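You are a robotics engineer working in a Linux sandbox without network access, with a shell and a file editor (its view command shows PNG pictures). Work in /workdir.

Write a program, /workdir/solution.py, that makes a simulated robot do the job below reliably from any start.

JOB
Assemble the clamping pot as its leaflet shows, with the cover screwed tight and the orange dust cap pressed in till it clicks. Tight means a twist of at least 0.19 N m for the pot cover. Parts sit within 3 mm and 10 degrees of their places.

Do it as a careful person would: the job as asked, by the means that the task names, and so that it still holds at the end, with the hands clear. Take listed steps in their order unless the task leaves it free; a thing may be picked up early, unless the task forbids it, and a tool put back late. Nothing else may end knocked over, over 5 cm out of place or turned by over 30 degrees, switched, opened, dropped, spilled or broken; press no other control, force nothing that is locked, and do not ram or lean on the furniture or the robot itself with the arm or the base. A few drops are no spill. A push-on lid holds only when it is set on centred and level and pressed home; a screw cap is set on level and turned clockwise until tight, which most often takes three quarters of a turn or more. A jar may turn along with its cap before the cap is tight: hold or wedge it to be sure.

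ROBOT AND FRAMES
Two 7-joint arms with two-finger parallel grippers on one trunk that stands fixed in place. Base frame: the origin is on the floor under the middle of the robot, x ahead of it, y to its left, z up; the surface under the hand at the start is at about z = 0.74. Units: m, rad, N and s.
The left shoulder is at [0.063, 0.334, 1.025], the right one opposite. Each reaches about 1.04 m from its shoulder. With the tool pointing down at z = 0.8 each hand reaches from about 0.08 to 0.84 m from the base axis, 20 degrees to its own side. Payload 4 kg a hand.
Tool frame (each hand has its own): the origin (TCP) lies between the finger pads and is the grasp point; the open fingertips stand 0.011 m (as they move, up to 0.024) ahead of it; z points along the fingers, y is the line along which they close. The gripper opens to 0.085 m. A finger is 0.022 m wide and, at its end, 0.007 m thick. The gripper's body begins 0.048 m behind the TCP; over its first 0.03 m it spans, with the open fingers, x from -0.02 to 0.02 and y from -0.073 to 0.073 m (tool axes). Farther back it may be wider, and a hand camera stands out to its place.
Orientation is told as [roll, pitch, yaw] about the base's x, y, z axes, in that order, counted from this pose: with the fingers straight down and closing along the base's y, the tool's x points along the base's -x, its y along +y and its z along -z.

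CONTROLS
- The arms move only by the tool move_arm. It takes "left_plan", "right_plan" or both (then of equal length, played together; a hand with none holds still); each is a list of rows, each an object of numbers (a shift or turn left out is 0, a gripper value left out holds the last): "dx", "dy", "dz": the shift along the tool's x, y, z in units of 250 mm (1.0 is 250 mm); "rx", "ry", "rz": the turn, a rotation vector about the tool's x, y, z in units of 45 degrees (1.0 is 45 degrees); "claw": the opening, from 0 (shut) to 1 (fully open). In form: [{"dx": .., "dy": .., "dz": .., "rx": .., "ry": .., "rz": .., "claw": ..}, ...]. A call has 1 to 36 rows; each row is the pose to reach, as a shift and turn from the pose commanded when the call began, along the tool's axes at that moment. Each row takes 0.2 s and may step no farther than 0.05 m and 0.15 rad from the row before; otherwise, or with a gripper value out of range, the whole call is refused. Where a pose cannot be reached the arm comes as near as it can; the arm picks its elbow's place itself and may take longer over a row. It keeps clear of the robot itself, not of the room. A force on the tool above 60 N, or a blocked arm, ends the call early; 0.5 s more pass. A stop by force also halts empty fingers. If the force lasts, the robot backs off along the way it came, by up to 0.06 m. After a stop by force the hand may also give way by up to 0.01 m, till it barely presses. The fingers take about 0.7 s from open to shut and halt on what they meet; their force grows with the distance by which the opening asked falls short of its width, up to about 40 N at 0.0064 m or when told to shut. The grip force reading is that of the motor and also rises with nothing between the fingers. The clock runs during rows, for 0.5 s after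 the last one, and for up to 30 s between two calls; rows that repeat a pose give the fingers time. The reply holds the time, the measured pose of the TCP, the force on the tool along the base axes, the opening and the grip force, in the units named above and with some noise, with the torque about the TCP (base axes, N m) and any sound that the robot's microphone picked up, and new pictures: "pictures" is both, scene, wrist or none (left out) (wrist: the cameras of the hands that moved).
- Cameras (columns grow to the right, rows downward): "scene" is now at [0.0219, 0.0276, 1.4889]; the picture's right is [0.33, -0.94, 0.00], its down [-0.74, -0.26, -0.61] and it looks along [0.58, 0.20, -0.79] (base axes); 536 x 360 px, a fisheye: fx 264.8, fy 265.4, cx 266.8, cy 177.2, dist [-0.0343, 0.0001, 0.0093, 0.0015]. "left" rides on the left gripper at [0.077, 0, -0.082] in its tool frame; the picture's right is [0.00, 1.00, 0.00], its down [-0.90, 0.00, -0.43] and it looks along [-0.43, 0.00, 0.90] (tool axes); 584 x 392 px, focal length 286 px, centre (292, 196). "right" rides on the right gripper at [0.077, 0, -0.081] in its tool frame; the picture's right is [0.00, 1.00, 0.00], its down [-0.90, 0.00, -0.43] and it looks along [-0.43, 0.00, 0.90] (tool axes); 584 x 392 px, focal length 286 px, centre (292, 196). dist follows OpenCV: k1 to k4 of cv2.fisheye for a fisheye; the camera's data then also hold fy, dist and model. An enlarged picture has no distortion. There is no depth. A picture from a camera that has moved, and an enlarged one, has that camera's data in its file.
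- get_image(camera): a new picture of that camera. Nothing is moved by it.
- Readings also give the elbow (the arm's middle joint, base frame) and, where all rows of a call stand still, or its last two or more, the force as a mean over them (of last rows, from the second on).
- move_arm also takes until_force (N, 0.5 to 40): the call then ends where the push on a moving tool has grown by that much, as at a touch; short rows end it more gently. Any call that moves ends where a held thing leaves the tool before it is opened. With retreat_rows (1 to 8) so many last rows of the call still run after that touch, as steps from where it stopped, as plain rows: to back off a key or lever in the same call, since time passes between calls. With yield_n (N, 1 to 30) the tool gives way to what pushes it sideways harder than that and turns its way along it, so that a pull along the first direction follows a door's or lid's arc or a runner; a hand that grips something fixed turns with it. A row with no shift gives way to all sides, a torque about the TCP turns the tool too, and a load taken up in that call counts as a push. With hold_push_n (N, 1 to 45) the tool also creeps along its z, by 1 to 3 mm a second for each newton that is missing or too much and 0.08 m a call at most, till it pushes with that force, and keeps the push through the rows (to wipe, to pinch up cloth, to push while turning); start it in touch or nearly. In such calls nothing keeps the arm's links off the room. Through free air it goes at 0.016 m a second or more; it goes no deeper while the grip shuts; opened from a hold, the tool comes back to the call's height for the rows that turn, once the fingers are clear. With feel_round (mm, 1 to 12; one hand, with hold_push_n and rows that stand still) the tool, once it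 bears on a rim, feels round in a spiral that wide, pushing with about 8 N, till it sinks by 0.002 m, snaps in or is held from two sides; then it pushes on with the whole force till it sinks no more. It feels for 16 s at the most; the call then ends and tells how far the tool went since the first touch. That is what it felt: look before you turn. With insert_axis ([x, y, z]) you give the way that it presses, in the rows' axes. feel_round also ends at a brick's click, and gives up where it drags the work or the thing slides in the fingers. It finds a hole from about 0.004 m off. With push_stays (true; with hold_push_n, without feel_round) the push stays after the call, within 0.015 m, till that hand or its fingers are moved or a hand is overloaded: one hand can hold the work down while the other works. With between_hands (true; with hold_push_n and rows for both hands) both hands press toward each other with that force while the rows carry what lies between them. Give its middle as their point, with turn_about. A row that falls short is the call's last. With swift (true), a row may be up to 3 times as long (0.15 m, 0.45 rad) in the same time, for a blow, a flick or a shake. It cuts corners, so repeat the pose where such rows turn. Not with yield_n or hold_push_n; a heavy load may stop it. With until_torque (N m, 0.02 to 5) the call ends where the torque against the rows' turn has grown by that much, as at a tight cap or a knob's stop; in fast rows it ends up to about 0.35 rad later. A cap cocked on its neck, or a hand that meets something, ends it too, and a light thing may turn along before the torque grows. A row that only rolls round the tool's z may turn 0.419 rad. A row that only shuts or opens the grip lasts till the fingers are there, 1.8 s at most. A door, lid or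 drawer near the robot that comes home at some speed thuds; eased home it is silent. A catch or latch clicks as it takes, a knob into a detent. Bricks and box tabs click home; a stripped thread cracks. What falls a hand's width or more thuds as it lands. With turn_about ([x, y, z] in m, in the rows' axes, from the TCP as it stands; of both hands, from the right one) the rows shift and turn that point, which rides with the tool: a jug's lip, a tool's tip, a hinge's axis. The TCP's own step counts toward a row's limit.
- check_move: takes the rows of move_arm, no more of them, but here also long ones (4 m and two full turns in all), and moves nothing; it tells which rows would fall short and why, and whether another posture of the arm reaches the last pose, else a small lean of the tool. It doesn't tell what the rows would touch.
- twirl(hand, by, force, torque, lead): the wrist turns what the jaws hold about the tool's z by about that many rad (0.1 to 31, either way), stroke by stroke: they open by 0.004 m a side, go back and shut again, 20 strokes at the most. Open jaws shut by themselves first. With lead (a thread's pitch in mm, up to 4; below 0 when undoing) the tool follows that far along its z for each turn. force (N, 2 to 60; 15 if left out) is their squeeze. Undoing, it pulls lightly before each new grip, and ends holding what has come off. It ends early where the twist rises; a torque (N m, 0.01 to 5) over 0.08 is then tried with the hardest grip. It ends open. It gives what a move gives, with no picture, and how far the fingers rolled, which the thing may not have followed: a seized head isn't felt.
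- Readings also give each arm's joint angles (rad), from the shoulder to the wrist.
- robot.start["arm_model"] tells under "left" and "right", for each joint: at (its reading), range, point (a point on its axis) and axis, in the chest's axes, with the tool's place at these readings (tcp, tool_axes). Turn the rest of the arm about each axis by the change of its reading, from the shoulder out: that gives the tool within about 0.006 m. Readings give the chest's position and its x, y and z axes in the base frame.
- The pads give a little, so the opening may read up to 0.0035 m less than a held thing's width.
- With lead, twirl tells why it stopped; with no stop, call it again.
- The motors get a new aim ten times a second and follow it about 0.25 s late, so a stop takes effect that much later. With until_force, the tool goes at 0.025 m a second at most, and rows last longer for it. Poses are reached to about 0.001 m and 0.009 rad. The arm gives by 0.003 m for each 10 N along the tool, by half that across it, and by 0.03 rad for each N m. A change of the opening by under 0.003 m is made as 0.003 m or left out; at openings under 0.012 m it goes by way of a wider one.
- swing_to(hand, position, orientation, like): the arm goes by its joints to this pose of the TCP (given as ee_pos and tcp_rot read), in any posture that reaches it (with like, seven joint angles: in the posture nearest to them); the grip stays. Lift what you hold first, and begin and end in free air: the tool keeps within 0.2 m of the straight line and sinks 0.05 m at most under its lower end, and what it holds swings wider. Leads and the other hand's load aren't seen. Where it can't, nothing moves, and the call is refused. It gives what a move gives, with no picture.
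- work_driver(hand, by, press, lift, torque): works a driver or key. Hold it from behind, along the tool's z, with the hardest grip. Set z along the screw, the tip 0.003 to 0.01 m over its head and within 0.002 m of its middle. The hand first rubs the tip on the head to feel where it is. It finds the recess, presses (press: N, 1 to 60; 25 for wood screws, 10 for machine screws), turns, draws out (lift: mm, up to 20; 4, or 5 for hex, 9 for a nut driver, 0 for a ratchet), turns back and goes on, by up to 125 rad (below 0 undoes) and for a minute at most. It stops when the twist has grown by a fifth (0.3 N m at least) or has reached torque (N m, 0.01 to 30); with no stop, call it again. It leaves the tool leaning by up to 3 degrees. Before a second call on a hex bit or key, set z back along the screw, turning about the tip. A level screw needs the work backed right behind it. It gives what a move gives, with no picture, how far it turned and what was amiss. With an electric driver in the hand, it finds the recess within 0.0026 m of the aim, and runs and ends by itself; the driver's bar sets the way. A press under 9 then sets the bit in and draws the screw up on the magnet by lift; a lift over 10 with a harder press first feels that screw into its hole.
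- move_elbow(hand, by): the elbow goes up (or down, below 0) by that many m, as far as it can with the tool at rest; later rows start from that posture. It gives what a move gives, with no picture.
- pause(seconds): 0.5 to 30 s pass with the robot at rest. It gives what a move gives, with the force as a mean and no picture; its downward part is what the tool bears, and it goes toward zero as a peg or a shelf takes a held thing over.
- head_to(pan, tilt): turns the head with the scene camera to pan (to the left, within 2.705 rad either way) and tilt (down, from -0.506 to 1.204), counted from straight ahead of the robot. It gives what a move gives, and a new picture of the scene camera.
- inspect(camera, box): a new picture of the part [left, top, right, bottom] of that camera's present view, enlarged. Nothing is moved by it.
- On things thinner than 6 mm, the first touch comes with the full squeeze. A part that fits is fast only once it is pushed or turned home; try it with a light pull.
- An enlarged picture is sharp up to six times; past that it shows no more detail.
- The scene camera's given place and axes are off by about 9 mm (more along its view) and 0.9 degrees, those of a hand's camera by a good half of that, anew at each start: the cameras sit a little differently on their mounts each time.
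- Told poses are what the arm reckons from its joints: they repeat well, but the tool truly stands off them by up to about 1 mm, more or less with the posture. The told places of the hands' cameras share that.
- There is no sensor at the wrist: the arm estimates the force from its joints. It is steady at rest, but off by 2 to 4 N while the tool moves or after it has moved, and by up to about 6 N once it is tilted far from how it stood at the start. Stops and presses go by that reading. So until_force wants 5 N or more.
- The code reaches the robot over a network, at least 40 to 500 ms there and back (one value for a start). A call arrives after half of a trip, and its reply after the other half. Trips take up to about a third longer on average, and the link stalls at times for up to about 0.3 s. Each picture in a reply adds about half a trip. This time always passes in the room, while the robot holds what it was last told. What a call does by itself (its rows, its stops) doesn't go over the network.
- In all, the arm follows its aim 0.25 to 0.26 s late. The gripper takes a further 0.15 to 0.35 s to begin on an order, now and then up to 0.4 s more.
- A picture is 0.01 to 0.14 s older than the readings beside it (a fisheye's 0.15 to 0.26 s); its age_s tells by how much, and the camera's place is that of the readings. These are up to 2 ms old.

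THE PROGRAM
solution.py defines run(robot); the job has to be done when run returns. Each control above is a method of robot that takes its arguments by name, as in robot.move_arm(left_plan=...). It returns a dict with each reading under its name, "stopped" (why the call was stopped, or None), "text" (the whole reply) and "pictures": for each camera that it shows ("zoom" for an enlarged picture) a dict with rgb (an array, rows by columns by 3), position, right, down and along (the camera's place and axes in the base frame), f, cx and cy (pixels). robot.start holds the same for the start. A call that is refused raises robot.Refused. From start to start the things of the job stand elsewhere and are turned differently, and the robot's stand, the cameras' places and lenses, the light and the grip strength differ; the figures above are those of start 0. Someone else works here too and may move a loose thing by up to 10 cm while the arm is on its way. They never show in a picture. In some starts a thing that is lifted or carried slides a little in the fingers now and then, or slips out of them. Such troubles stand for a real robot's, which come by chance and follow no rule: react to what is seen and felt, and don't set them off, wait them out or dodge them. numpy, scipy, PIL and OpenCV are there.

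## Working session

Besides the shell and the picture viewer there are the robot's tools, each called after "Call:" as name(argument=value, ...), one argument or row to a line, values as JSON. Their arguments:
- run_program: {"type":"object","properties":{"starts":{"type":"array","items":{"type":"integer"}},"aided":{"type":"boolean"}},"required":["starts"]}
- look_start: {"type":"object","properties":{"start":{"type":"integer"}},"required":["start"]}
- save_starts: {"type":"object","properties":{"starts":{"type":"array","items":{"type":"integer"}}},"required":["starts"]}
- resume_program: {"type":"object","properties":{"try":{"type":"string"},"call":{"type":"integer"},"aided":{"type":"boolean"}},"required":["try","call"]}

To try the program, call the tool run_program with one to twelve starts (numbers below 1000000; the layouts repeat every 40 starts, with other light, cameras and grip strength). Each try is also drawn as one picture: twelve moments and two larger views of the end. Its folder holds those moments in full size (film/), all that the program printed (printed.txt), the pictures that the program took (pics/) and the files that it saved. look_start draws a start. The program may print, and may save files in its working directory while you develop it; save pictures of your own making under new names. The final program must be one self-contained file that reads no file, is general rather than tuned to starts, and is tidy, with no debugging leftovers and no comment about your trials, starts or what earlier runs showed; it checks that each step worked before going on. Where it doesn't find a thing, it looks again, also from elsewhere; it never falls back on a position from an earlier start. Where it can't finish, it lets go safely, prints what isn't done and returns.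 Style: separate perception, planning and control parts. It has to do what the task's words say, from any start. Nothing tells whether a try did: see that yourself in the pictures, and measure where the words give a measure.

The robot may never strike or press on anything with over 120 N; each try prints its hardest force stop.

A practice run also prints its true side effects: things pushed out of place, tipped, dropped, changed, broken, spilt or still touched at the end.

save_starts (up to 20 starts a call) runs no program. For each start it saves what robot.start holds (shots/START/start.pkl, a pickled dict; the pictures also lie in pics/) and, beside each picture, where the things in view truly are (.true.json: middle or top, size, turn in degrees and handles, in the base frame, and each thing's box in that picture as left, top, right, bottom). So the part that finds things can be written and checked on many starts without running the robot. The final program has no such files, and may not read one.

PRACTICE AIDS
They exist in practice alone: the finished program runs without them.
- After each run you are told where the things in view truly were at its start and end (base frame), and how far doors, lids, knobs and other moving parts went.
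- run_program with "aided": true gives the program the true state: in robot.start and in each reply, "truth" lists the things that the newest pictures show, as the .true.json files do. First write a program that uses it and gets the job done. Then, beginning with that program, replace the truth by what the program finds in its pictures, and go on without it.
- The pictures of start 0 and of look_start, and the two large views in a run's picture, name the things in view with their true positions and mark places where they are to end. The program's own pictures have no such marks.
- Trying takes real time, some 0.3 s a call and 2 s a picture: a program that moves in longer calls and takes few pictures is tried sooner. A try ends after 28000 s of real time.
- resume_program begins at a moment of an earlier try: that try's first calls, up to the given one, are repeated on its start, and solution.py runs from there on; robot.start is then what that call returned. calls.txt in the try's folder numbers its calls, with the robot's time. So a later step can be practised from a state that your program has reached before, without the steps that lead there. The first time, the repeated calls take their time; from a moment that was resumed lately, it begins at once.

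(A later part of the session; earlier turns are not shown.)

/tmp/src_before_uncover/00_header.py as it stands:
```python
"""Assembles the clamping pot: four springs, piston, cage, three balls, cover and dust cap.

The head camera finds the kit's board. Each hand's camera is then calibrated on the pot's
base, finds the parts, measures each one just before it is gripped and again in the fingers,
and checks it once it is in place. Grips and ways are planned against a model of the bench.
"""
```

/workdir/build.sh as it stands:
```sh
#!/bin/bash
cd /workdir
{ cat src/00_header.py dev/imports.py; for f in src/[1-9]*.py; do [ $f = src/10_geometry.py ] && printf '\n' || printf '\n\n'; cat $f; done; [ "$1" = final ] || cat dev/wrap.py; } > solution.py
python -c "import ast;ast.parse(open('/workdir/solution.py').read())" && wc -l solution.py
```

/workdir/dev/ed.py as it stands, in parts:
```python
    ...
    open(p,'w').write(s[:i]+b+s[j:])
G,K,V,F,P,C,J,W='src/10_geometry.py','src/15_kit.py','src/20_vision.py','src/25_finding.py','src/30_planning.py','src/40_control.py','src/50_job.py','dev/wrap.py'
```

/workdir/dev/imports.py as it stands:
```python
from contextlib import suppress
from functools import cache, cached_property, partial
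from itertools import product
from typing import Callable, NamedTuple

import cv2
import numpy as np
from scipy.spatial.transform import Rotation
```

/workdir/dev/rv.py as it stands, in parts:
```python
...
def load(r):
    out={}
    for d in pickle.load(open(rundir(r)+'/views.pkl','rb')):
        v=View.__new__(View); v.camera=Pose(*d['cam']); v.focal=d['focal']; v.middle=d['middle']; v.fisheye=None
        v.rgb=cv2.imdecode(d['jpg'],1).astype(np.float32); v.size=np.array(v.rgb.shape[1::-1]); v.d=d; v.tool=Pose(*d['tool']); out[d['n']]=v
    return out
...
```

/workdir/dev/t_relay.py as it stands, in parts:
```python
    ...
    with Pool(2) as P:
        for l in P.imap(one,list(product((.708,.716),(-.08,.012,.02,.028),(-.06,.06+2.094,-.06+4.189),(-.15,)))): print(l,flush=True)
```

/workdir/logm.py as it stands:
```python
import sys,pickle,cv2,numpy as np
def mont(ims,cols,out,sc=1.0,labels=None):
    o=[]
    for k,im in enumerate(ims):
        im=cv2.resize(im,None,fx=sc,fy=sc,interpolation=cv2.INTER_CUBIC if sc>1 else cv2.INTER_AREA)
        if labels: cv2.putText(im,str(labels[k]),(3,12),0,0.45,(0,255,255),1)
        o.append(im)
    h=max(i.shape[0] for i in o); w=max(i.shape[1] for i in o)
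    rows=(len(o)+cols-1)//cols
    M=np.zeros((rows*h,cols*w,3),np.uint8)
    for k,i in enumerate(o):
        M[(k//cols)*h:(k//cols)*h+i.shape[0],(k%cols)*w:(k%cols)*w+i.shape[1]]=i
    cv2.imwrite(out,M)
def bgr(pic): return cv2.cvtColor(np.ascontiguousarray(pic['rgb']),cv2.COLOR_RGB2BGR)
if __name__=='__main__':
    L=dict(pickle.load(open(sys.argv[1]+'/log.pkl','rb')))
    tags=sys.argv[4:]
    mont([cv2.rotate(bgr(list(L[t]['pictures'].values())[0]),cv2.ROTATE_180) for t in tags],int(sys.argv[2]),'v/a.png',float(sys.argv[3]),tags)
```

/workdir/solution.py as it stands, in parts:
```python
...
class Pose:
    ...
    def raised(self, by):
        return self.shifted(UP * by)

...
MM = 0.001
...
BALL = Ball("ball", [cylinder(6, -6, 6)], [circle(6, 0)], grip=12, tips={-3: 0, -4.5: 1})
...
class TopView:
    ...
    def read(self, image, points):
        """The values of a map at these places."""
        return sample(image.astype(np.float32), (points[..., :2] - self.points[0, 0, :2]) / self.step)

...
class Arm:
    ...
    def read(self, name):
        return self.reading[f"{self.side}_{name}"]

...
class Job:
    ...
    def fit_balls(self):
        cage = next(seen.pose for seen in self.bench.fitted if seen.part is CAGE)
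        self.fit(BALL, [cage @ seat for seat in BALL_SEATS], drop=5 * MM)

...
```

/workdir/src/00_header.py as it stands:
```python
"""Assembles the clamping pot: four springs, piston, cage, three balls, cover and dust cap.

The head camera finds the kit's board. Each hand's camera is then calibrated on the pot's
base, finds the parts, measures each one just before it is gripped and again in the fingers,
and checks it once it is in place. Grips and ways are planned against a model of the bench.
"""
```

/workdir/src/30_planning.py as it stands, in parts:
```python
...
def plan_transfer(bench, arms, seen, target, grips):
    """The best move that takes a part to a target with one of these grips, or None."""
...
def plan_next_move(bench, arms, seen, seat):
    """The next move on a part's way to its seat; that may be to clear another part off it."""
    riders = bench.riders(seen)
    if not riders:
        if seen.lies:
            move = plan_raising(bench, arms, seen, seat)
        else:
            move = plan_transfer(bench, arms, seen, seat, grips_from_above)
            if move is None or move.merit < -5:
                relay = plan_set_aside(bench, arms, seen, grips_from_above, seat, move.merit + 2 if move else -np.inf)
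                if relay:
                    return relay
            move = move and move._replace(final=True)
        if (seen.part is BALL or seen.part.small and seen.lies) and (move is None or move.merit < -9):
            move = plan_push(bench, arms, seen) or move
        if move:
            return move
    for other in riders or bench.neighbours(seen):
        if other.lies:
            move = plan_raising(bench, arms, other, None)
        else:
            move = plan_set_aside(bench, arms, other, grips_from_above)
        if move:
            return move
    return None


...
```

```bash
cd /workdir && python - <<'E'
def sub(f,a,b):
    s=open(f).read(); assert s.count(a)==1,(f,a,s.count(a)); open(f,'w').write(s.replace(a,b))
sub('src/30_planning.py','''            move = plan_transfer(bench, arms, seen, seat, grips_from_above)
            if move is None or move.merit < -5:
''','''            move = plan_transfer(bench, arms, seen, seat, grips_from_above)
            if move is None and seen.part is BALL:
                # Let go a little higher, a ball leaves the hand room to lean towards a far pocket.
                seat = seat.raised(1.5 * MM)
                move = plan_transfer(bench, arms, seen, seat, grips_from_above)
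            if move is None or move.merit < -5:
''')
E
sed "s/product((.708,.716),(-.08,.012,.02,.028),(-.06,.06+2.094,-.06+4.189),(-.15,))/product((.70,.72,.74),(-.03,.015,),(.06+2.094,),(-.15,))/" dev/t_relay.py > /tmp/t.py; python /tmp/t.py; ./build.sh; sed -i 's/drop=5 \* MM/drop=6.5 * MM/' solution.py; grep -n "drop=6" solution.py
```

```text
0.70 -0.03 2.15 -0.15 s:r-1.8 s:r-1.6 s:r-1.2 s:r-2.2 p:r-2.4 c:r-2.1 b:r-3.8 b:r-2.2 b:r-4.8 c:r-1.0 d:r-2.6
0.70 0.01 2.15 -0.15 s:l-2.3 s:l-0.9 s:l-1.6 s:l-1.9 p:l-2.2 c:l-2.2 b:l-1.8 b:l-4.5 b:l-4.8 c:l-1.1 d:l-2.7
0.72 -0.03 2.15 -0.15 s:r-2.2 s:r-1.9 s:r-1.2 s:r-3.2 p:r-2.6 c:r-2.4 b:r-4.7 b:r-4.4 b:r-3.0 c:r-1.4 d:r-3.0
0.72 0.01 2.15 -0.15 s:r-2.4 s:l-2.0 s:l-2.2 s:l-2.3 p:l-2.5 c:l-2.5 b:l-4.4 b:l-5.0 b:l-3.0 c:l-1.5 d:l-3.1
0.74 -0.03 2.15 -0.15 s:r-2.4 s:r-2.6 s:r-1.6 s:l-3.9 p:r-4.0 c:r-3.0 b:r-3.0 b:r-4.9 b:r-3.3 c:r-2.1 d:r-4.8
0.74 0.01 2.15 -0.15 s:r-2.8 s:l-2.3 s:l-2.9 s:l-2.6 p:l-2.9 c:l-2.9 b:l-4.8 b:l-3.1 b:l-3.3 c:l-3.3 d:l-4.8
2199 solution.py
2040:        self.fit(BALL, [cage @ seat for seat in BALL_SEATS], drop=6.5 * MM)
```

Call:
run_program(
  starts=[311,306],
)

```text
start 311: the program ran to its end; ended at 911 s after 369 calls; force stops 0; side effects: none; picture: runs/078_start311/film.png
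truly, at the start (base frame, m): die spring middle [0.587, 0.061, 0.759], turned 28.0 degrees; die spring middle [0.835, 0.189, 0.751], turned 32.0 degrees; die spring middle [0.584, 0.165, 0.759], turned 17.0 degrees; die spring middle [0.719, 0.227, 0.759], turned -83.0 degrees; pot piston middle [0.76, 0.285, 0.753], turned 122.0 degrees; ball cage middle [0.662, 0.029, 0.753], turned 128.0 degrees; steel ball middle [0.635, 0.09, 0.754], turned 174.0 degrees; steel ball middle [0.831, 0.102, 0.746], turned -122.0 degrees; steel ball middle [0.757, 0.145, 0.766], turned -37.0 degrees; pot cover middle [0.756, -0.2, 0.783], turned 114.0 degrees; dust cap middle [0.533, -0.286, 0.759], turned 33.0 degrees; pot kit board middle [0.67, -0.08, 0.75], turned -90.0 degrees; clamping pot base middle [0.7, -0.08, 0.772], turned -90.0 degrees
truly, at the end (base frame, m): die spring middle [0.716, -0.065, 0.772], turned 26.0 degrees; die spring middle [0.685, -0.095, 0.772], turned 3.0 degrees; die spring middle [0.686, -0.065, 0.772], turned -63.0 degrees; die spring middle [0.716, -0.095, 0.772], turned -114.0 degrees; pot piston middle [0.7, -0.08, 0.791], turned 90.0 degrees; ball cage middle [0.701, -0.08, 0.799], turned 150.0 degrees; steel ball middle [0.72, -0.081, 0.804], turned 163.0 degrees; steel ball middle [0.69, -0.063, 0.804], turned -152.0 degrees; steel ball middle [0.691, -0.098, 0.804], turned -49.0 degrees; pot cover middle [0.7, -0.08, 0.795], turned 113.0 degrees; dust cap middle [0.7, -0.08, 0.835], turned 34.0 degrees
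Setback: the part slipped out of the fingers; Setback: the fingers closed to 0 mm on the piston

start 306: the program ran to its end; ended at 749 s after 318 calls; force stops 0; side effects: none; picture: runs/078_start306/film.png
truly, at the start (base frame, m): die spring middle [0.664, 0.181, 0.759], turned 81.0 degrees; die spring middle [0.671, 0.367, 0.751], turned -137.0 degrees; die spring middle [0.836, 0.171, 0.751], turned -127.0 degrees; die spring middle [0.837, 0.26, 0.751], turned -172.0 degrees; pot piston middle [0.634, 0.244, 0.756], turned -99.0 degrees; ball cage middle [0.74, 0.367, 0.752], turned 58.0 degrees; steel ball middle [0.561, 0.091, 0.754], turned 119.0 degrees; steel ball middle [0.692, 0.179, 0.766], turned 146.0 degrees; steel ball middle [0.624, 0.326, 0.754], turned 116.0 degrees; pot cover middle [0.73, -0.232, 0.783], turned -35.0 degrees; dust cap middle [0.535, -0.104, 0.759], turned -12.0 degrees; pot kit board middle [0.67, 0.02, 0.75], turned -90.0 degrees; clamping pot base middle [0.7, 0.02, 0.772], turned -90.0 degrees
truly, at the end (base frame, m): die spring middle [0.716, 0.035, 0.772], turned 132.0 degrees; die spring middle [0.716, 0.005, 0.772], turned -176.0 degrees; die spring middle [0.686, 0.035, 0.772], turned -158.0 degrees; die spring middle [0.685, 0.005, 0.772], turned -131.0 degrees; pot piston middle [0.7, 0.02, 0.791], turned -99.0 degrees; ball cage middle [0.7, 0.02, 0.799], turned 29.0 degrees; steel ball middle [0.69, 0.038, 0.804], turned 119.0 degrees; steel ball middle [0.689, 0.003, 0.804], turned 95.0 degrees; steel ball middle [0.72, 0.02, 0.804], turned 97.0 degrees; pot cover middle [0.7, 0.02, 0.795], turned -26.0 degrees; dust cap middle [0.7, 0.02, 0.834], turned -2.0 degrees
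clean
```

```bash
cd /workdir && grep -h "MOVE ball\|empty" runs/078_start311/log.txt | tail -8 | cut -c1-90; ./build.sh final && cp solution.py /tmp/final_v4.py && diff /tmp/final_v3.py solution.py; awk 'length>120' solution.py | wc -l
```

```text
 510.6 #229 MOVE ball right final merit -2.2 open 22 pick [-65.6, 169.7, 27.7] t9 y40 plac
 544.6 #247   empty 2
 569.2 #253 MOVE ball left final merit -4.9 open 22 pick [127.5, 181.9, 20.6] t26 y-0 plac
 605.4 #273   empty 1
 614.3 #277 MOVE ball left final merit -3.3 open 22 pick [57.3, 224.8, 40.8] t17 y-20 plac
 648.4 #295   empty 0
 710.5 #324   empty 0
 878.3 #357   empty 0
2117 solution.py
1269,1270c1269,1273
< def plan_set_aside(bench, arms, seen, grips, seat=None):
<     """A move that stands a part on a free spot, from which one more can take it to a given seat."""
---
> def plan_set_aside(bench, arms, seen, grips, seat=None, least=-np.inf):
>     """A move that stands a part on a free spot, from which one more can take it to a given seat.
> 
>     Both moves must have more than the `least` merit.
>     """
1273c1276,1277
<         if move and (seat is None or plan_onward(bench, arms, seen, move.goal, seat)):
---
>         onward = plan_onward(bench, arms, seen, move.goal, seat) if move and seat else move
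>         if onward and min(move.merit, onward.merit) > least:
1370a1375,1378
>             if move is None and seen.part is BALL:
>                 # Let go a little higher, a ball leaves the hand room to lean towards a far pocket.
>                 seat = seat.raised(1.5 * MM)
>                 move = plan_transfer(bench, arms, seen, seat, grips_from_above)
1372,1373c1380,1381
<                 relay = plan_set_aside(bench, arms, seen, grips_from_above, seat)
<                 if relay and (move is None or relay.merit > move.merit + 2):
---
>                 relay = plan_set_aside(bench, arms, seen, grips_from_above, seat, move.merit + 2 if move else -np.inf)
>                 if relay:
0
```

Call:
run_program(
  starts=[317,318,319,320,321,322,323,324,325,326,327,328],
)

```text
start 317: the program ran to its end; ended at 814 s after 348 calls; force stops 0; side effects: none; picture: runs/079_start317/film.png
truly, at the start (base frame, m): die spring middle [0.622, -0.043, 0.759], turned -71.0 degrees; die spring middle [0.462, -0.058, 0.759], turned -61.0 degrees; die spring middle [0.533, -0.047, 0.759], turned 63.0 degrees; die spring middle [0.579, -0.013, 0.759], turned -75.0 degrees; pot piston middle [0.514, 0.155, 0.756], turned 26.0 degrees; ball cage middle [0.472, 0.04, 0.753], turned -122.0 degrees; steel ball middle [0.531, 0.224, 0.746], turned -67.0 degrees; steel ball middle [0.631, 0.146, 0.766], turned 126.0 degrees; steel ball middle [0.695, 0.132, 0.754], turned -177.0 degrees; pot cover middle [0.584, -0.255, 0.783], turned -40.0 degrees; dust cap middle [0.646, -0.4, 0.759], turned 103.0 degrees; clamping pot base middle [0.6, -0.13, 0.772], turned -90.0 degrees; pot kit board middle [0.57, -0.13, 0.75], turned -90.0 degrees; sliding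 jaw middle [0.66, 0.378, 0.751], turned 92.0 degrees; clamping knob middle [0.747, 0.358, 0.758], turned -90.0 degrees; fixed jaw middle [0.66, 0.442, 0.751], turned 92.0 degrees
truly, at the end (base frame, m): die spring middle [0.615, -0.115, 0.772], turned -63.0 degrees; die spring middle [0.615, -0.146, 0.772], turned -141.0 degrees; die spring middle [0.586, -0.115, 0.772], turned -7.0 degrees; die spring middle [0.585, -0.144, 0.772], turned -65.0 degrees; pot piston middle [0.6, -0.13, 0.791], turned 16.0 degrees; ball cage middle [0.6, -0.13, 0.799], turned -90.0 degrees; steel ball middle [0.591, -0.147, 0.804], turned -45.0 degrees; steel ball middle [0.591, -0.112, 0.804], turned 122.0 degrees; steel ball middle [0.621, -0.129, 0.804], turned 173.0 degrees; pot cover middle [0.6, -0.13, 0.795], turned -40.0 degrees; dust cap middle [0.6, -0.13, 0.835], turned 114.0 degrees; fixed jaw middle [0.66, 0.442, 0.751], turned 92.0 degrees
Done: find the base on its board.
Done: put the four springs into the base.
Done: put the piston on the post.
Done: put the cage on the piston.
Done: put the three balls into the cage.
Done: screw the cover tight.
Done: press the dust cap in.

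start 318: the program ran to its end; ended at 654 s after 326 calls; force stops 0; side effects: none; picture: runs/079_start318/film.png
truly, at the start (base frame, m): die spring middle [0.607, 0.242, 0.759], turned 33.0 degrees; die spring middle [0.655, 0.118, 0.759], turned -2.0 degrees; die spring middle [0.572, 0.206, 0.759], turned 7.0 degrees; die spring middle [0.509, 0.13, 0.759], turned 26.0 degrees; pot piston middle [0.643, 0.042, 0.756], turned 96.0 degrees; ball cage middle [0.456, 0.046, 0.753], turned 57.0 degrees; steel ball middle [0.548, 0.019, 0.754], turned 84.0 degrees; steel ball middle [0.633, 0.203, 0.754], turned -93.0 degrees; steel ball middle [0.621, 0.16, 0.754], turned 139.0 degrees; pot cover middle [0.584, -0.367, 0.783], turned 2.0 degrees; dust cap middle [0.543, -0.257, 0.759], turned -91.0 degrees; clamping pot base middle [0.55, -0.08, 0.772], turned -90.0 degrees; pot kit board middle [0.52, -0.08, 0.75], turned -90.0 degrees; leaflet middle [0.82, -0.295, 0.873], turned -80.0 degrees; sliding jaw middle [0.61, 0.428, 0.751], turned 92.0 degrees; clamping knob middle [0.697, 0.408, 0.758], turned -90.0 degrees
truly, at the end (base frame, m): die spring middle [0.565, -0.096, 0.772], turned -17.0 degrees; die spring middle [0.566, -0.065, 0.772], turned 57.0 degrees; die spring middle [0.534, -0.095, 0.772], turned 57.0 degrees; die spring middle [0.535, -0.065, 0.772], turned 5.0 degrees; pot piston middle [0.55, -0.08, 0.791], turned 96.0 degrees; ball cage middle [0.551, -0.08, 0.799], turned 30.0 degrees; steel ball middle [0.57, -0.08, 0.804], turned 82.0 degrees; steel ball middle [0.54, -0.098, 0.804], turned -103.0 degrees; steel ball middle [0.54, -0.062, 0.804], turned 119.0 degrees; pot cover middle [0.55, -0.08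, 0.795], turned 2.0 degrees; dust cap middle [0.55, -0.08, 0.834], turned -91.0 degrees; fixed jaw middle [0.61, 0.492, 0.751], turned 92.0 degrees; sliding jaw middle [0.61, 0.428, 0.751], turned 92.0 degrees
Done: find the base on its board.
Done: put the four springs into the base.
Done: put the piston on the post.
Done: put the cage on the piston.
Done: put the three balls into the cage.
Done: screw the cover tight.
Done: press the dust cap in.

start 319: the program ran to its end; ended at 727 s after 325 calls; force stops 0; side effects: none; picture: runs/079_start319/film.png
truly, at the start (base frame, m): die spring middle [0.572, 0.224, 0.751], turned -154.0 degrees; die spring middle [0.596, -0.05, 0.759], turned -118.0 degrees; die spring middle [0.612, 0.23, 0.751], turned -47.0 degrees; die spring middle [0.578, 0.179, 0.759], turned -175.0 degrees; pot piston middle [0.742, 0.217, 0.755], turned -62.0 degrees; ball cage middle [0.525, -0.011, 0.753], turned 134.0 degrees; steel ball middle [0.551, 0.124, 0.754], turned -59.0 degrees; steel ball middle [0.704, 0.05, 0.766], turned -50.0 degrees; steel ball middle [0.727, -0.024, 0.754], turned -22.0 degrees; pot cover middle [0.572, -0.389, 0.783], turned -163.0 degrees; pot kit board middle [0.62, -0.13, 0.75], turned -90.0 degrees; clamping pot base middle [0.65, -0.13, 0.772], turned -90.0 degrees; sliding jaw middle [0.71, 0.378, 0.751], turned 92.0 degrees; fixed jaw middle [0.71, 0.442, 0.751], turned 92.0 degrees; clamping knob middle [0.797, 0.358, 0.758], turned -90.0 degrees
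truly, at the end (base frame, m): die spring middle [0.635, -0.145, 0.772], turned -164.0 degrees; die spring middle [0.665, -0.115, 0.772], turned -107.0 degrees; die spring middle [0.666, -0.145, 0.772], turned -138.0 degrees; die spring middle [0.635, -0.114, 0.772], turned 104.0 degrees; pot piston middle [0.65, -0.13, 0.791], turned -144.0 degrees; ball cage middle [0.651, -0.129, 0.799], turned 150.0 degrees; steel ball middle [0.64, -0.147, 0.804], turned -72.0 degrees; steel ball middle [0.671, -0.13, 0.804], turned -22.0 degrees; pot cover middle [0.65, -0.13, 0.795], turned -145.0 degrees; dust cap middle [0.65, -0.13, 0.835], turned 131.0 degrees
Done: find the base on its board.
Done: put the four springs into the base.
Done: put the piston on the post.
Done: put the cage on the piston.
Done: put the three balls into the cage.
Done: screw the cover tight.
Done: press the dust cap in.

start 320: the program ran to its end; ended at 761 s after 346 calls; force stops 0; side effects: none; picture: runs/079_start320/film.png
truly, at the start (base frame, m): die spring middle [0.501, 0.261, 0.759], turned -99.0 degrees; die spring middle [0.666, 0.214, 0.759], turned -38.0 degrees; die spring middle [0.74, 0.195, 0.759], turned -88.0 degrees; die spring middle [0.723, 0.244, 0.759], turned -19.0 degrees; pot piston middle [0.58, 0.169, 0.756], turned 136.0 degrees; ball cage middle [0.736, 0.13, 0.753], turned 54.0 degrees; steel ball middle [0.672, 0.334, 0.754], turned -143.0 degrees; steel ball middle [0.792, 0.302, 0.746], turned 29.0 degrees; steel ball middle [0.547, 0.278, 0.754], turned 48.0 degrees; pot cover middle [0.633, -0.203, 0.783], turned -130.0 degrees; dust cap middle [0.518, -0.163, 0.759], turned 125.0 degrees; sliding jaw middle [0.71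, 0.528, 0.751], turned 92.0 degrees; clamping knob middle [0.797, 0.508, 0.758], turned -90.0 degrees; fixed jaw middle [0.71, 0.592, 0.751], turned 92.0 degrees; pot kit board middle [0.62, 0.02, 0.75], turned -90.0 degrees; aluminium billet middle [0.801, 0.59, 0.757], turned 2.0 degrees
truly, at the end (base frame, m): die spring middle [0.635, 0.005, 0.772], turned -39.0 degrees; die spring middle [0.666, 0.005, 0.772], turned -75.0 degrees; die spring middle [0.665, 0.034, 0.772], turned -37.0 degrees; die spring middle [0.636, 0.035, 0.772], turned -56.0 degrees; pot piston middle [0.65, 0.02, 0.791], turned 135.0 degrees; ball cage middle [0.651, 0.019, 0.799], turned 30.0 degrees; steel ball middle [0.641, 0.037, 0.804], turned -148.0 degrees; steel ball middle [0.64, 0.002, 0.804], turned 19.0 degrees; steel ball middle [0.671, 0.02, 0.804], turned 64.0 degrees; pot cover middle [0.65, 0.02, 0.795], turned -131.0 degrees; dust cap middle [0.65, 0.02, 0.834], turned 121.0 degrees
Done: find the base on its board.
Setback: the spring doesn't look as it did from above
Done: put the four springs into the base.
Done: put the piston on the post.
Done: put the cage on the piston.
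Done: put the three balls into the cage.
Done: screw the cover tight.
Done: press the dust cap in.

start 321: the program ran to its end; ended at 687 s after 324 calls; force stops 0; side effects: none; picture: runs/079_start321/film.png
truly, at the start (base frame, m): die spring middle [0.722, 0.129, 0.759], turned 50.0 degrees; die spring middle [0.639, 0.112, 0.759], turned 59.0 degrees; die spring middle [0.725, 0.076, 0.759], turned -101.0 degrees; die spring middle [0.642, 0.166, 0.751], turned 20.0 degrees; pot piston middle [0.742, 0.007, 0.756], turned 71.0 degrees; ball cage middle [0.597, -0.07, 0.753], turned 96.0 degrees; steel ball middle [0.654, -0.054, 0.754], turned 168.0 degrees; steel ball middle [0.521, -0.031, 0.754], turned -51.0 degrees; steel ball middle [0.73, -0.094, 0.754], turned 103.0 degrees; pot cover middle [0.481, -0.351, 0.783], turned 53.0 degrees; dust cap middle [0.597, -0.308, 0.761], turned 47.0 degrees; pot kit board middle [0.62, -0.18, 0.75], turned -90.0 degrees; clamping pot base middle [0.65, -0.18, 0.772], turned -90.0 degrees
truly, at the end (base frame, m): die spring middle [0.635, -0.195, 0.772], turned 60.0 degrees; die spring middle [0.636, -0.165, 0.772], turned -71.0 degrees; die spring middle [0.665, -0.165, 0.772], turned -61.0 degrees; die spring middle [0.665, -0.196, 0.772], turned -60.0 degrees; pot piston middle [0.651, -0.18, 0.791], turned 70.0 degrees; ball cage middle [0.651, -0.181, 0.799], turned 30.0 degrees; steel ball middle [0.641, -0.198, 0.804], turned -51.0 degrees; pot cover middle [0.65, -0.18, 0.795], turned 54.0 degrees; dust cap middle [0.65, -0.18, 0.834], turned 56.0 degrees
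Done: find the base on its board.
Done: put the four springs into the base.
Done: put the piston on the post.
Done: put the cage on the piston.
Done: put the three balls into the cage.
Done: screw the cover tight.
Done: press the dust cap in.

start 322: the program ran to its end; ended at 820 s after 355 calls; force stops 0; side effects: none; picture: runs/079_start322/film.png
truly, at the start (base frame, m): die spring middle [0.554, 0.154, 0.759], turned -91.0 degrees; die spring middle [0.727, 0.029, 0.759], turned 148.0 degrees; die spring middle [0.618, 0.047, 0.759], turned 123.0 degrees; die spring middle [0.614, 0.169, 0.751], turned -81.0 degrees; pot piston middle [0.501, -0.047, 0.756], turned 159.0 degrees; ball cage middle [0.701, 0.177, 0.75], turned -90.0 degrees; steel ball middle [0.763, 0.063, 0.754], turned -84.0 degrees; steel ball middle [0.721, 0.102, 0.754], turned -31.0 degrees; pot cover middle [0.726, -0.438, 0.783], turned 161.0 degrees; dust cap middle [0.554, -0.282, 0.759], turned -17.0 degrees; pot kit board middle [0.62, -0.18, 0.75], turned -90.0 degrees; clamping pot base middle [0.65, -0.18, 0.772], turned -90.0 degrees
truly, at the end (base frame, m): die spring middle [0.635, -0.194, 0.772], turned -91.0 degrees; die spring middle [0.666, -0.165, 0.772], turned 177.0 degrees; die spring middle [0.635, -0.165, 0.772], turned 83.0 degrees; die spring middle [0.665, -0.195, 0.772], turned -161.0 degrees; pot piston middle [0.65, -0.18, 0.791], turned 158.0 degrees; ball cage middle [0.65, -0.18, 0.799], turned -91.0 degrees; steel ball middle [0.64, -0.197, 0.804], turned -106.0 degrees; pot cover middle [0.65, -0.18, 0.795], turned 161.0 degrees; dust cap middle [0.65, -0.18, 0.834], turned -27.0 degrees
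Done: find the base on its board.
Done: put the four springs into the base.
Done: put the piston on the post.
Done: put the cage on the piston.
Done: put the three balls into the cage.
Done: screw the cover tight.
Done: press the dust cap in.

start 323: the program ran to its end; ended at 776 s after 323 calls; force stops 0; side effects: none; picture: runs/079_start323/film.png
truly, at the start (base frame, m): die spring middle [0.615, 0.218, 0.751], turned -34.0 degrees; die spring middle [0.695, 0.074, 0.759], turned -116.0 degrees; die spring middle [0.558, -0.045, 0.759], turned 50.0 degrees; die spring middle [0.681, -0.052, 0.759], turned 170.0 degrees; pot piston middle [0.528, 0.145, 0.756], turned 103.0 degrees; ball cage middle [0.711, 0.208, 0.752], turned 109.0 degrees; steel ball middle [0.582, 0.181, 0.754], turned -174.0 degrees; steel ball middle [0.477, -0.024, 0.754], turned 120.0 degrees; steel ball middle [0.683, -0.018, 0.754], turned -61.0 degrees; pot cover middle [0.644, -0.407, 0.783], turned -11.0 degrees; dust cap middle [0.562, -0.381, 0.759], turned 123.0 degrees; pot kit board middle [0.57, -0.13, 0.75], turned -90.0 degrees; clamping pot base middle [0.6, -0.13, 0.772], turned -90.0 degrees; sliding jaw middle [0.66, 0.378, 0.751], turned 92.0 degrees; clamping knob middle [0.747, 0.358, 0.758], turned -90.0 degrees; fixed jaw middle [0.66, 0.442, 0.751], turned 92.0 degrees
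truly, at the end (base frame, m): die spring middle [0.615, -0.145, 0.772], turned -63.0 degrees; die spring middle [0.585, -0.145, 0.772], turned -105.0 degrees; die spring middle [0.616, -0.115, 0.772], turned 59.0 degrees; die spring middle [0.586, -0.115, 0.772], turned 110.0 degrees; pot piston middle [0.6, -0.13, 0.791], turned 93.0 degrees; ball cage middle [0.6, -0.13, 0.799], turned 30.0 degrees; steel ball middle [0.59, -0.148, 0.804], turned -157.0 degrees; steel ball middle [0.59, -0.113, 0.804], turned 128.0 degrees; steel ball middle [0.62, -0.13, 0.804], turned -61.0 degrees; pot cover middle [0.6, -0.13, 0.795], turned 0.0 degrees; dust cap middle [0.6, -0.13, 0.835], turned 133.0 degrees; fixed jaw middle [0.66, 0.442, 0.751], turned 92.0 degrees
Done: find the base on its board.
Done: put the four springs into the base.
Done: put the piston on the post.
Done: put the cage on the piston.
Done: put the three balls into the cage.
Done: screw the cover tight.
Done: press the dust cap in.

start 324: the program ran to its end; ended at 652 s after 324 calls; force stops 0; side effects: none; picture: runs/079_start324/film.png
truly, at the start (base frame, m): die spring middle [0.401, 0.256, 0.759], turned 64.0 degrees; die spring middle [0.539, 0.332, 0.751], turned 67.0 degrees; die spring middle [0.654, 0.058, 0.759], turned -125.0 degrees; die spring middle [0.481, 0.162, 0.759], turned 93.0 degrees; pot piston middle [0.458, 0.27, 0.756], turned 16.0 degrees; ball cage middle [0.607, 0.323, 0.751], turned 149.0 degrees; steel ball middle [0.49, 0.118, 0.754], turned -174.0 degrees; steel ball middle [0.484, 0.134, 0.754], turned -83.0 degrees; steel ball middle [0.587, 0.214, 0.766], turned -3.0 degrees; pot cover middle [0.392, -0.202, 0.783], turned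 80.0 degrees; dust cap middle [0.602, -0.284, 0.759], turned 15.0 degrees; clamping pot base middle [0.55, -0.03, 0.772], turned -90.0 degrees; pot kit board middle [0.52, -0.03, 0.75], turned -90.0 degrees; sliding jaw middle [0.61, 0.478, 0.751], turned 92.0 degrees; leaflet middle [0.799, -0.166, 0.873], turned -91.0 degrees; clamping knob middle [0.697, 0.458, 0.758], turned -90.0 degrees
truly, at the end (base frame, m): die spring middle [0.535, -0.045, 0.772], turned 114.0 degrees; die spring middle [0.565, -0.046, 0.772], turned 18.0 degrees; die spring middle [0.566, -0.016, 0.772], turned -45.0 degrees; die spring middle [0.535, -0.016, 0.772], turned 53.0 degrees; pot piston middle [0.55, -0.03, 0.791], turned 16.0 degrees; ball cage middle [0.55, -0.03, 0.799], turned 150.0 degrees; steel ball middle [0.57, -0.03, 0.804], turned -162.0 degrees; steel ball middle [0.54, -0.013, 0.804], turned -103.0 degrees; steel ball middle [0.54, -0.048, 0.804], turned -1.0 degrees; pot cover middle [0.55, -0.03, 0.795], turned 80.0 degrees; dust cap middle [0.55, -0.03, 0.835], turned 15.0 degrees; fixed jaw middle [0.61, 0.542, 0.751], turned 92.0 degrees; sliding jaw middle [0.61, 0.478, 0.751], turned 92.0 degrees
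Done: find the base on its board.
Done: put the four springs into the base.
Done: put the piston on the post.
Done: put the cage on the piston.
Done: put the three balls into the cage.
Done: screw the cover tight.
Done: press the dust cap in.

start 325: the program ran to its end; ended at 600 s after 258 calls; force stops 0; side effects: none; picture: runs/079_start325/film.png
truly, at the start (base frame, m): die spring middle [0.605, 0.046, 0.759], turned -162.0 degrees; die spring middle [0.453, 0.234, 0.759], turned -136.0 degrees; die spring middle [0.681, 0.228, 0.759], turned -12.0 degrees; pot piston middle [0.518, 0.242, 0.756], turned 111.0 degrees; ball cage middle [0.492, 0.093, 0.753], turned 120.0 degrees; steel ball middle [0.666, 0.284, 0.754], turned -82.0 degrees; steel ball middle [0.644, 0.116, 0.758], turned -12.0 degrees; steel ball middle [0.592, 0.096, 0.754], turned -111.0 degrees; pot cover middle [0.619, -0.309, 0.783], turned 115.0 degrees; dust cap middle [0.548, -0.189, 0.761], turned -108.0 degrees; sliding jaw middle [0.66, 0.478, 0.751], turned 92.0 degrees; clamping pot base middle [0.6, -0.03, 0.772], turned -90.0 degrees; pot kit board middle [0.57, -0.03, 0.75], turned -90.0 degrees; fixed jaw middle [0.66, 0.542, 0.751], turned 92.0 degrees; clamping knob middle [0.747, 0.458, 0.758], turned -90.0 degrees; aluminium billet middle [0.751, 0.54, 0.757], turned 2.0 degrees
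truly, at the end (base frame, m): die spring middle [0.615, -0.015, 0.772], turned -123.0 degrees; die spring middle [0.616, -0.045, 0.772], turned -170.0 degrees; die spring middle [0.585, -0.045, 0.772], turned 47.0 degrees; pot piston middle [0.6, -0.03, 0.791], turned 110.0 degrees; ball cage middle [0.601, -0.03, 0.799], turned 150.0 degrees; steel ball middle [0.59, -0.048, 0.804], turned -143.0 degrees; steel ball middle [0.645, 0.116, 0.758], turned -12.0 degrees; steel ball middle [0.59, -0.013, 0.804], turned -103.0 degrees; pot cover middle [0.619, -0.309, 0.783], turned 115.0 degrees; dust cap middle [0.549, -0.189, 0.761], turned -108.0 degrees; fixed jaw middle [0.66, 0.542, 0.751], turned 92.0 degrees; sliding jaw middle [0.66, 0.478, 0.751], turned 92.0 degrees
Done: find the base on its board.
Done: put the four springs into the base.
Done: put the piston on the post.
Done: put the cage on the piston.
Setback: there is no way to take the ball
Setback: there is no way to take the ball
Setback: there is no way to take the ball
Setback: there is no way to take the ball
Setback: there is no way to take the ball
Setback: there is no way to take the ball
Setback: there is no way to take the ball
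Setback: there is no way to take the ball
Not done: put the three balls into the cage; screw the cover tight; press the dust cap in (there is no way to take the ball).

start 326: the program ran to its end; ended at 625 s after 311 calls; force stops 0; side effects: none; picture: runs/079_start326/film.png
truly, at the start (base frame, m): die spring middle [0.62, 0.104, 0.759], turned 151.0 degrees; die spring middle [0.669, 0.298, 0.759], turned -115.0 degrees; die spring middle [0.68, 0.117, 0.759], turned 126.0 degrees; die spring middle [0.611, 0.235, 0.759], turned -104.0 degrees; pot piston middle [0.513, 0.18, 0.756], turned -32.0 degrees; ball cage middle [0.659, 0.374, 0.751], turned 75.0 degrees; steel ball middle [0.782, 0.319, 0.746], turned 87.0 degrees; steel ball middle [0.564, 0.106, 0.754], turned -145.0 degrees; steel ball middle [0.503, 0.252, 0.754], turned -54.0 degrees; pot cover middle [0.455, -0.107, 0.781], turned 59.0 degrees; dust cap middle [0.613, -0.255, 0.759], turned 18.0 degrees; clamping pot base middle [0.65, 0.02, 0.772], turned -90.0 degrees; pot kit board middle [0.62, 0.02, 0.75], turned -90.0 degrees; leaflet middle [0.918, -0.112, 0.873], turned -85.0 degrees
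truly, at the end (base frame, m): die spring middle [0.665, 0.035, 0.772], turned -150.0 degrees; die spring middle [0.665, 0.004, 0.772], turned -145.0 degrees; die spring middle [0.635, 0.034, 0.772], turned 91.0 degrees; die spring middle [0.635, 0.005, 0.772], turned -45.0 degrees; pot piston middle [0.65, 0.02, 0.791], turned -32.0 degrees; ball cage middle [0.651, 0.02, 0.799], turned 28.0 degrees; steel ball middle [0.671, 0.019, 0.804], turned 77.0 degrees; steel ball middle [0.641, 0.038, 0.804], turned -146.0 degrees; steel ball middle [0.641, 0.003, 0.804], turned -63.0 degrees; pot cover middle [0.454, -0.108, 0.781], turned 59.0 degrees; dust cap middle [0.613, -0.255, 0.759], turned 18.0 degrees
Done: find the base on its board.
Done: put the four springs into the base.
Done: put the piston on the post.
Done: put the cage on the piston.
Done: put the three balls into the cage.
Setback: the part slipped out of the fingers
Setback: the cover is no longer where it was
Setback: the cover is no longer where it was
Setback: the cover is no longer where it was
Setback: the cover is no longer where it was
Setback: the cover is no longer where it was
Setback: the cover is no longer where it was
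Setback: the cover is no longer where it was
Not done: screw the cover tight; press the dust cap in (the cover is no longer where it was).

start 327: the program ran to its end; ended at 735 s after 330 calls; force stops 0; side effects: none; picture: runs/079_start327/film.png
truly, at the start (base frame, m): die spring middle [0.736, 0.136, 0.759], turned 29.0 degrees; die spring middle [0.828, 0.118, 0.751], turned -136.0 degrees; die spring middle [0.65, 0.119, 0.759], turned 170.0 degrees; die spring middle [0.553, -0.057, 0.759], turned 27.0 degrees; pot piston middle [0.559, 0.083, 0.756], turned 47.0 degrees; ball cage middle [0.61, -0.035, 0.753], turned -70.0 degrees; steel ball middle [0.606, -0.055, 0.758], turned 112.0 degrees; steel ball middle [0.707, -0.086, 0.754], turned -23.0 degrees; pot cover middle [0.785, -0.415, 0.783], turned 33.0 degrees; dust cap middle [0.694, -0.363, 0.759], turned 134.0 degrees; pot kit board middle [0.67, -0.18, 0.75], turned -90.0 degrees; clamping pot base middle [0.7, -0.18, 0.772], turned -90.0 degrees
truly, at the end (base frame, m): die spring middle [0.685, -0.195, 0.772], turned 52.0 degrees; die spring middle [0.715, -0.195, 0.772], turned -153.0 degrees; die spring middle [0.685, -0.164, 0.772], turned 90.0 degrees; die spring middle [0.716, -0.165, 0.772], turned 37.0 degrees; pot piston middle [0.701, -0.18, 0.791], turned 46.0 degrees; ball cage middle [0.701, -0.18, 0.799], turned -90.0 degrees; steel ball middle [0.691, -0.198, 0.804], turned 124.0 degrees; pot cover middle [0.7, -0.18, 0.795], turned 43.0 degrees; dust cap middle [0.7, -0.18, 0.834], turned 133.0 degrees
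Done: find the base on its board.
Done: put the four springs into the base.
Done: put the piston on the post.
Done: put the cage on the piston.
Done: put the three balls into the cage.
Done: screw the cover tight.
Done: press the dust cap in.

start 328: the program ran to its end; ended at 640 s after 312 calls; force stops 0; side effects: none; picture: runs/079_start328/film.png
truly, at the start (base frame, m): die spring middle [0.492, 0.249, 0.759], turned -71.0 degrees; die spring middle [0.479, 0.21, 0.759], turned -180.0 degrees; die spring middle [0.687, 0.224, 0.759], turned -37.0 degrees; die spring middle [0.611, 0.036, 0.759], turned 9.0 degrees; pot piston middle [0.588, 0.255, 0.756], turned -19.0 degrees; ball cage middle [0.723, 0.086, 0.752], turned 91.0 degrees; steel ball middle [0.461, 0.158, 0.754], turned 122.0 degrees; steel ball middle [0.475, 0.119, 0.754], turned 31.0 degrees; pot cover middle [0.461, -0.308, 0.783], turned -109.0 degrees; dust cap middle [0.682, -0.275, 0.759], turned 60.0 degrees; sliding jaw middle [0.66, 0.428, 0.751], turned 92.0 degrees; clamping pot base middle [0.6, -0.08, 0.772], turned -90.0 degrees; pot kit board middle [0.57, -0.08, 0.75], turned -90.0 degrees; fixed jaw middle [0.66, 0.492, 0.751], turned 92.0 degrees; clamping knob middle [0.747, 0.408, 0.758], turned -90.0 degrees; aluminium billet middle [0.751, 0.49, 0.757], turned 2.0 degrees
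truly, at the end (base frame, m): die spring middle [0.615, -0.095, 0.772], turned -112.0 degrees; die spring middle [0.586, -0.065, 0.772], turned 160.0 degrees; die spring middle [0.585, -0.095, 0.772], turned 12.0 degrees; die spring middle [0.615, -0.066, 0.772], turned 57.0 degrees; pot piston middle [0.6, -0.08, 0.791], turned -20.0 degrees; ball cage middle [0.601, -0.081, 0.799], turned 29.0 degrees; steel ball middle [0.59, -0.098, 0.804], turned 124.0 degrees; steel ball middle [0.59, -0.063, 0.804], turned 34.0 degrees; pot cover middle [0.6, -0.08, 0.795], turned -110.0 degrees; dust cap middle [0.6, -0.08, 0.834], turned 60.0 degrees; fixed jaw middle [0.66, 0.492, 0.751], turned 92.0 degrees
Done: find the base on its board.
Done: put the four springs into the base.
Done: put the piston on the post.
Done: put the cage on the piston.
Done: put the three balls into the cage.
Done: screw the cover tight.
Done: press the dust cap in.
```

```bash
cd /workdir && tail -62 runs/079_start326/calls.txt | awk '{printf "%s:%s ",$1,$4}'; python - <<'E'
import sys,glob,json,cv2,numpy as np
sys.path.insert(0,'/workdir')
from logm import mont
F=sorted(glob.glob('runs/079_start326/pics/*_zoom.png'))[-19:][:9]
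ims=[cv2.imread(f) for f in F]; lab=[f[-12:-9]+' '+str(np.round(json.load(open(f[:-3]+'json'))['position'],3).tolist()) for f in F]
mont(ims,3,'/workdir/v/a.png',.8,lab)
E
```

```text
250:move_arm 251:inspect 252:move_arm 253:move_arm 254:move_arm 255:move_arm 256:move_arm 257:move_arm 258:move_arm 259:swing_to 260:move_arm 261:inspect 262:move_arm 263:inspect 264:move_arm 265:inspect 266:move_arm 267:inspect 268:move_arm 269:inspect 270:move_arm 271:inspect 272:move_arm 273:inspect 274:move_arm 275:inspect 276:move_arm 277:inspect 278:move_arm 279:inspect 280:move_arm 281:inspect 282:move_arm 283:inspect 284:move_arm 285:inspect 286:move_arm 287:inspect 288:move_arm 289:inspect 290:move_arm 291:inspect 292:move_arm 293:inspect 294:move_arm 295:inspect 296:move_arm 297:inspect 298:move_arm 299:inspect 300:move_arm 301:inspect 302:move_arm 303:inspect 304:move_arm 305:inspect 306:move_arm 307:inspect 308:move_arm 309:inspect 310:move_arm 311:swing_to 
```

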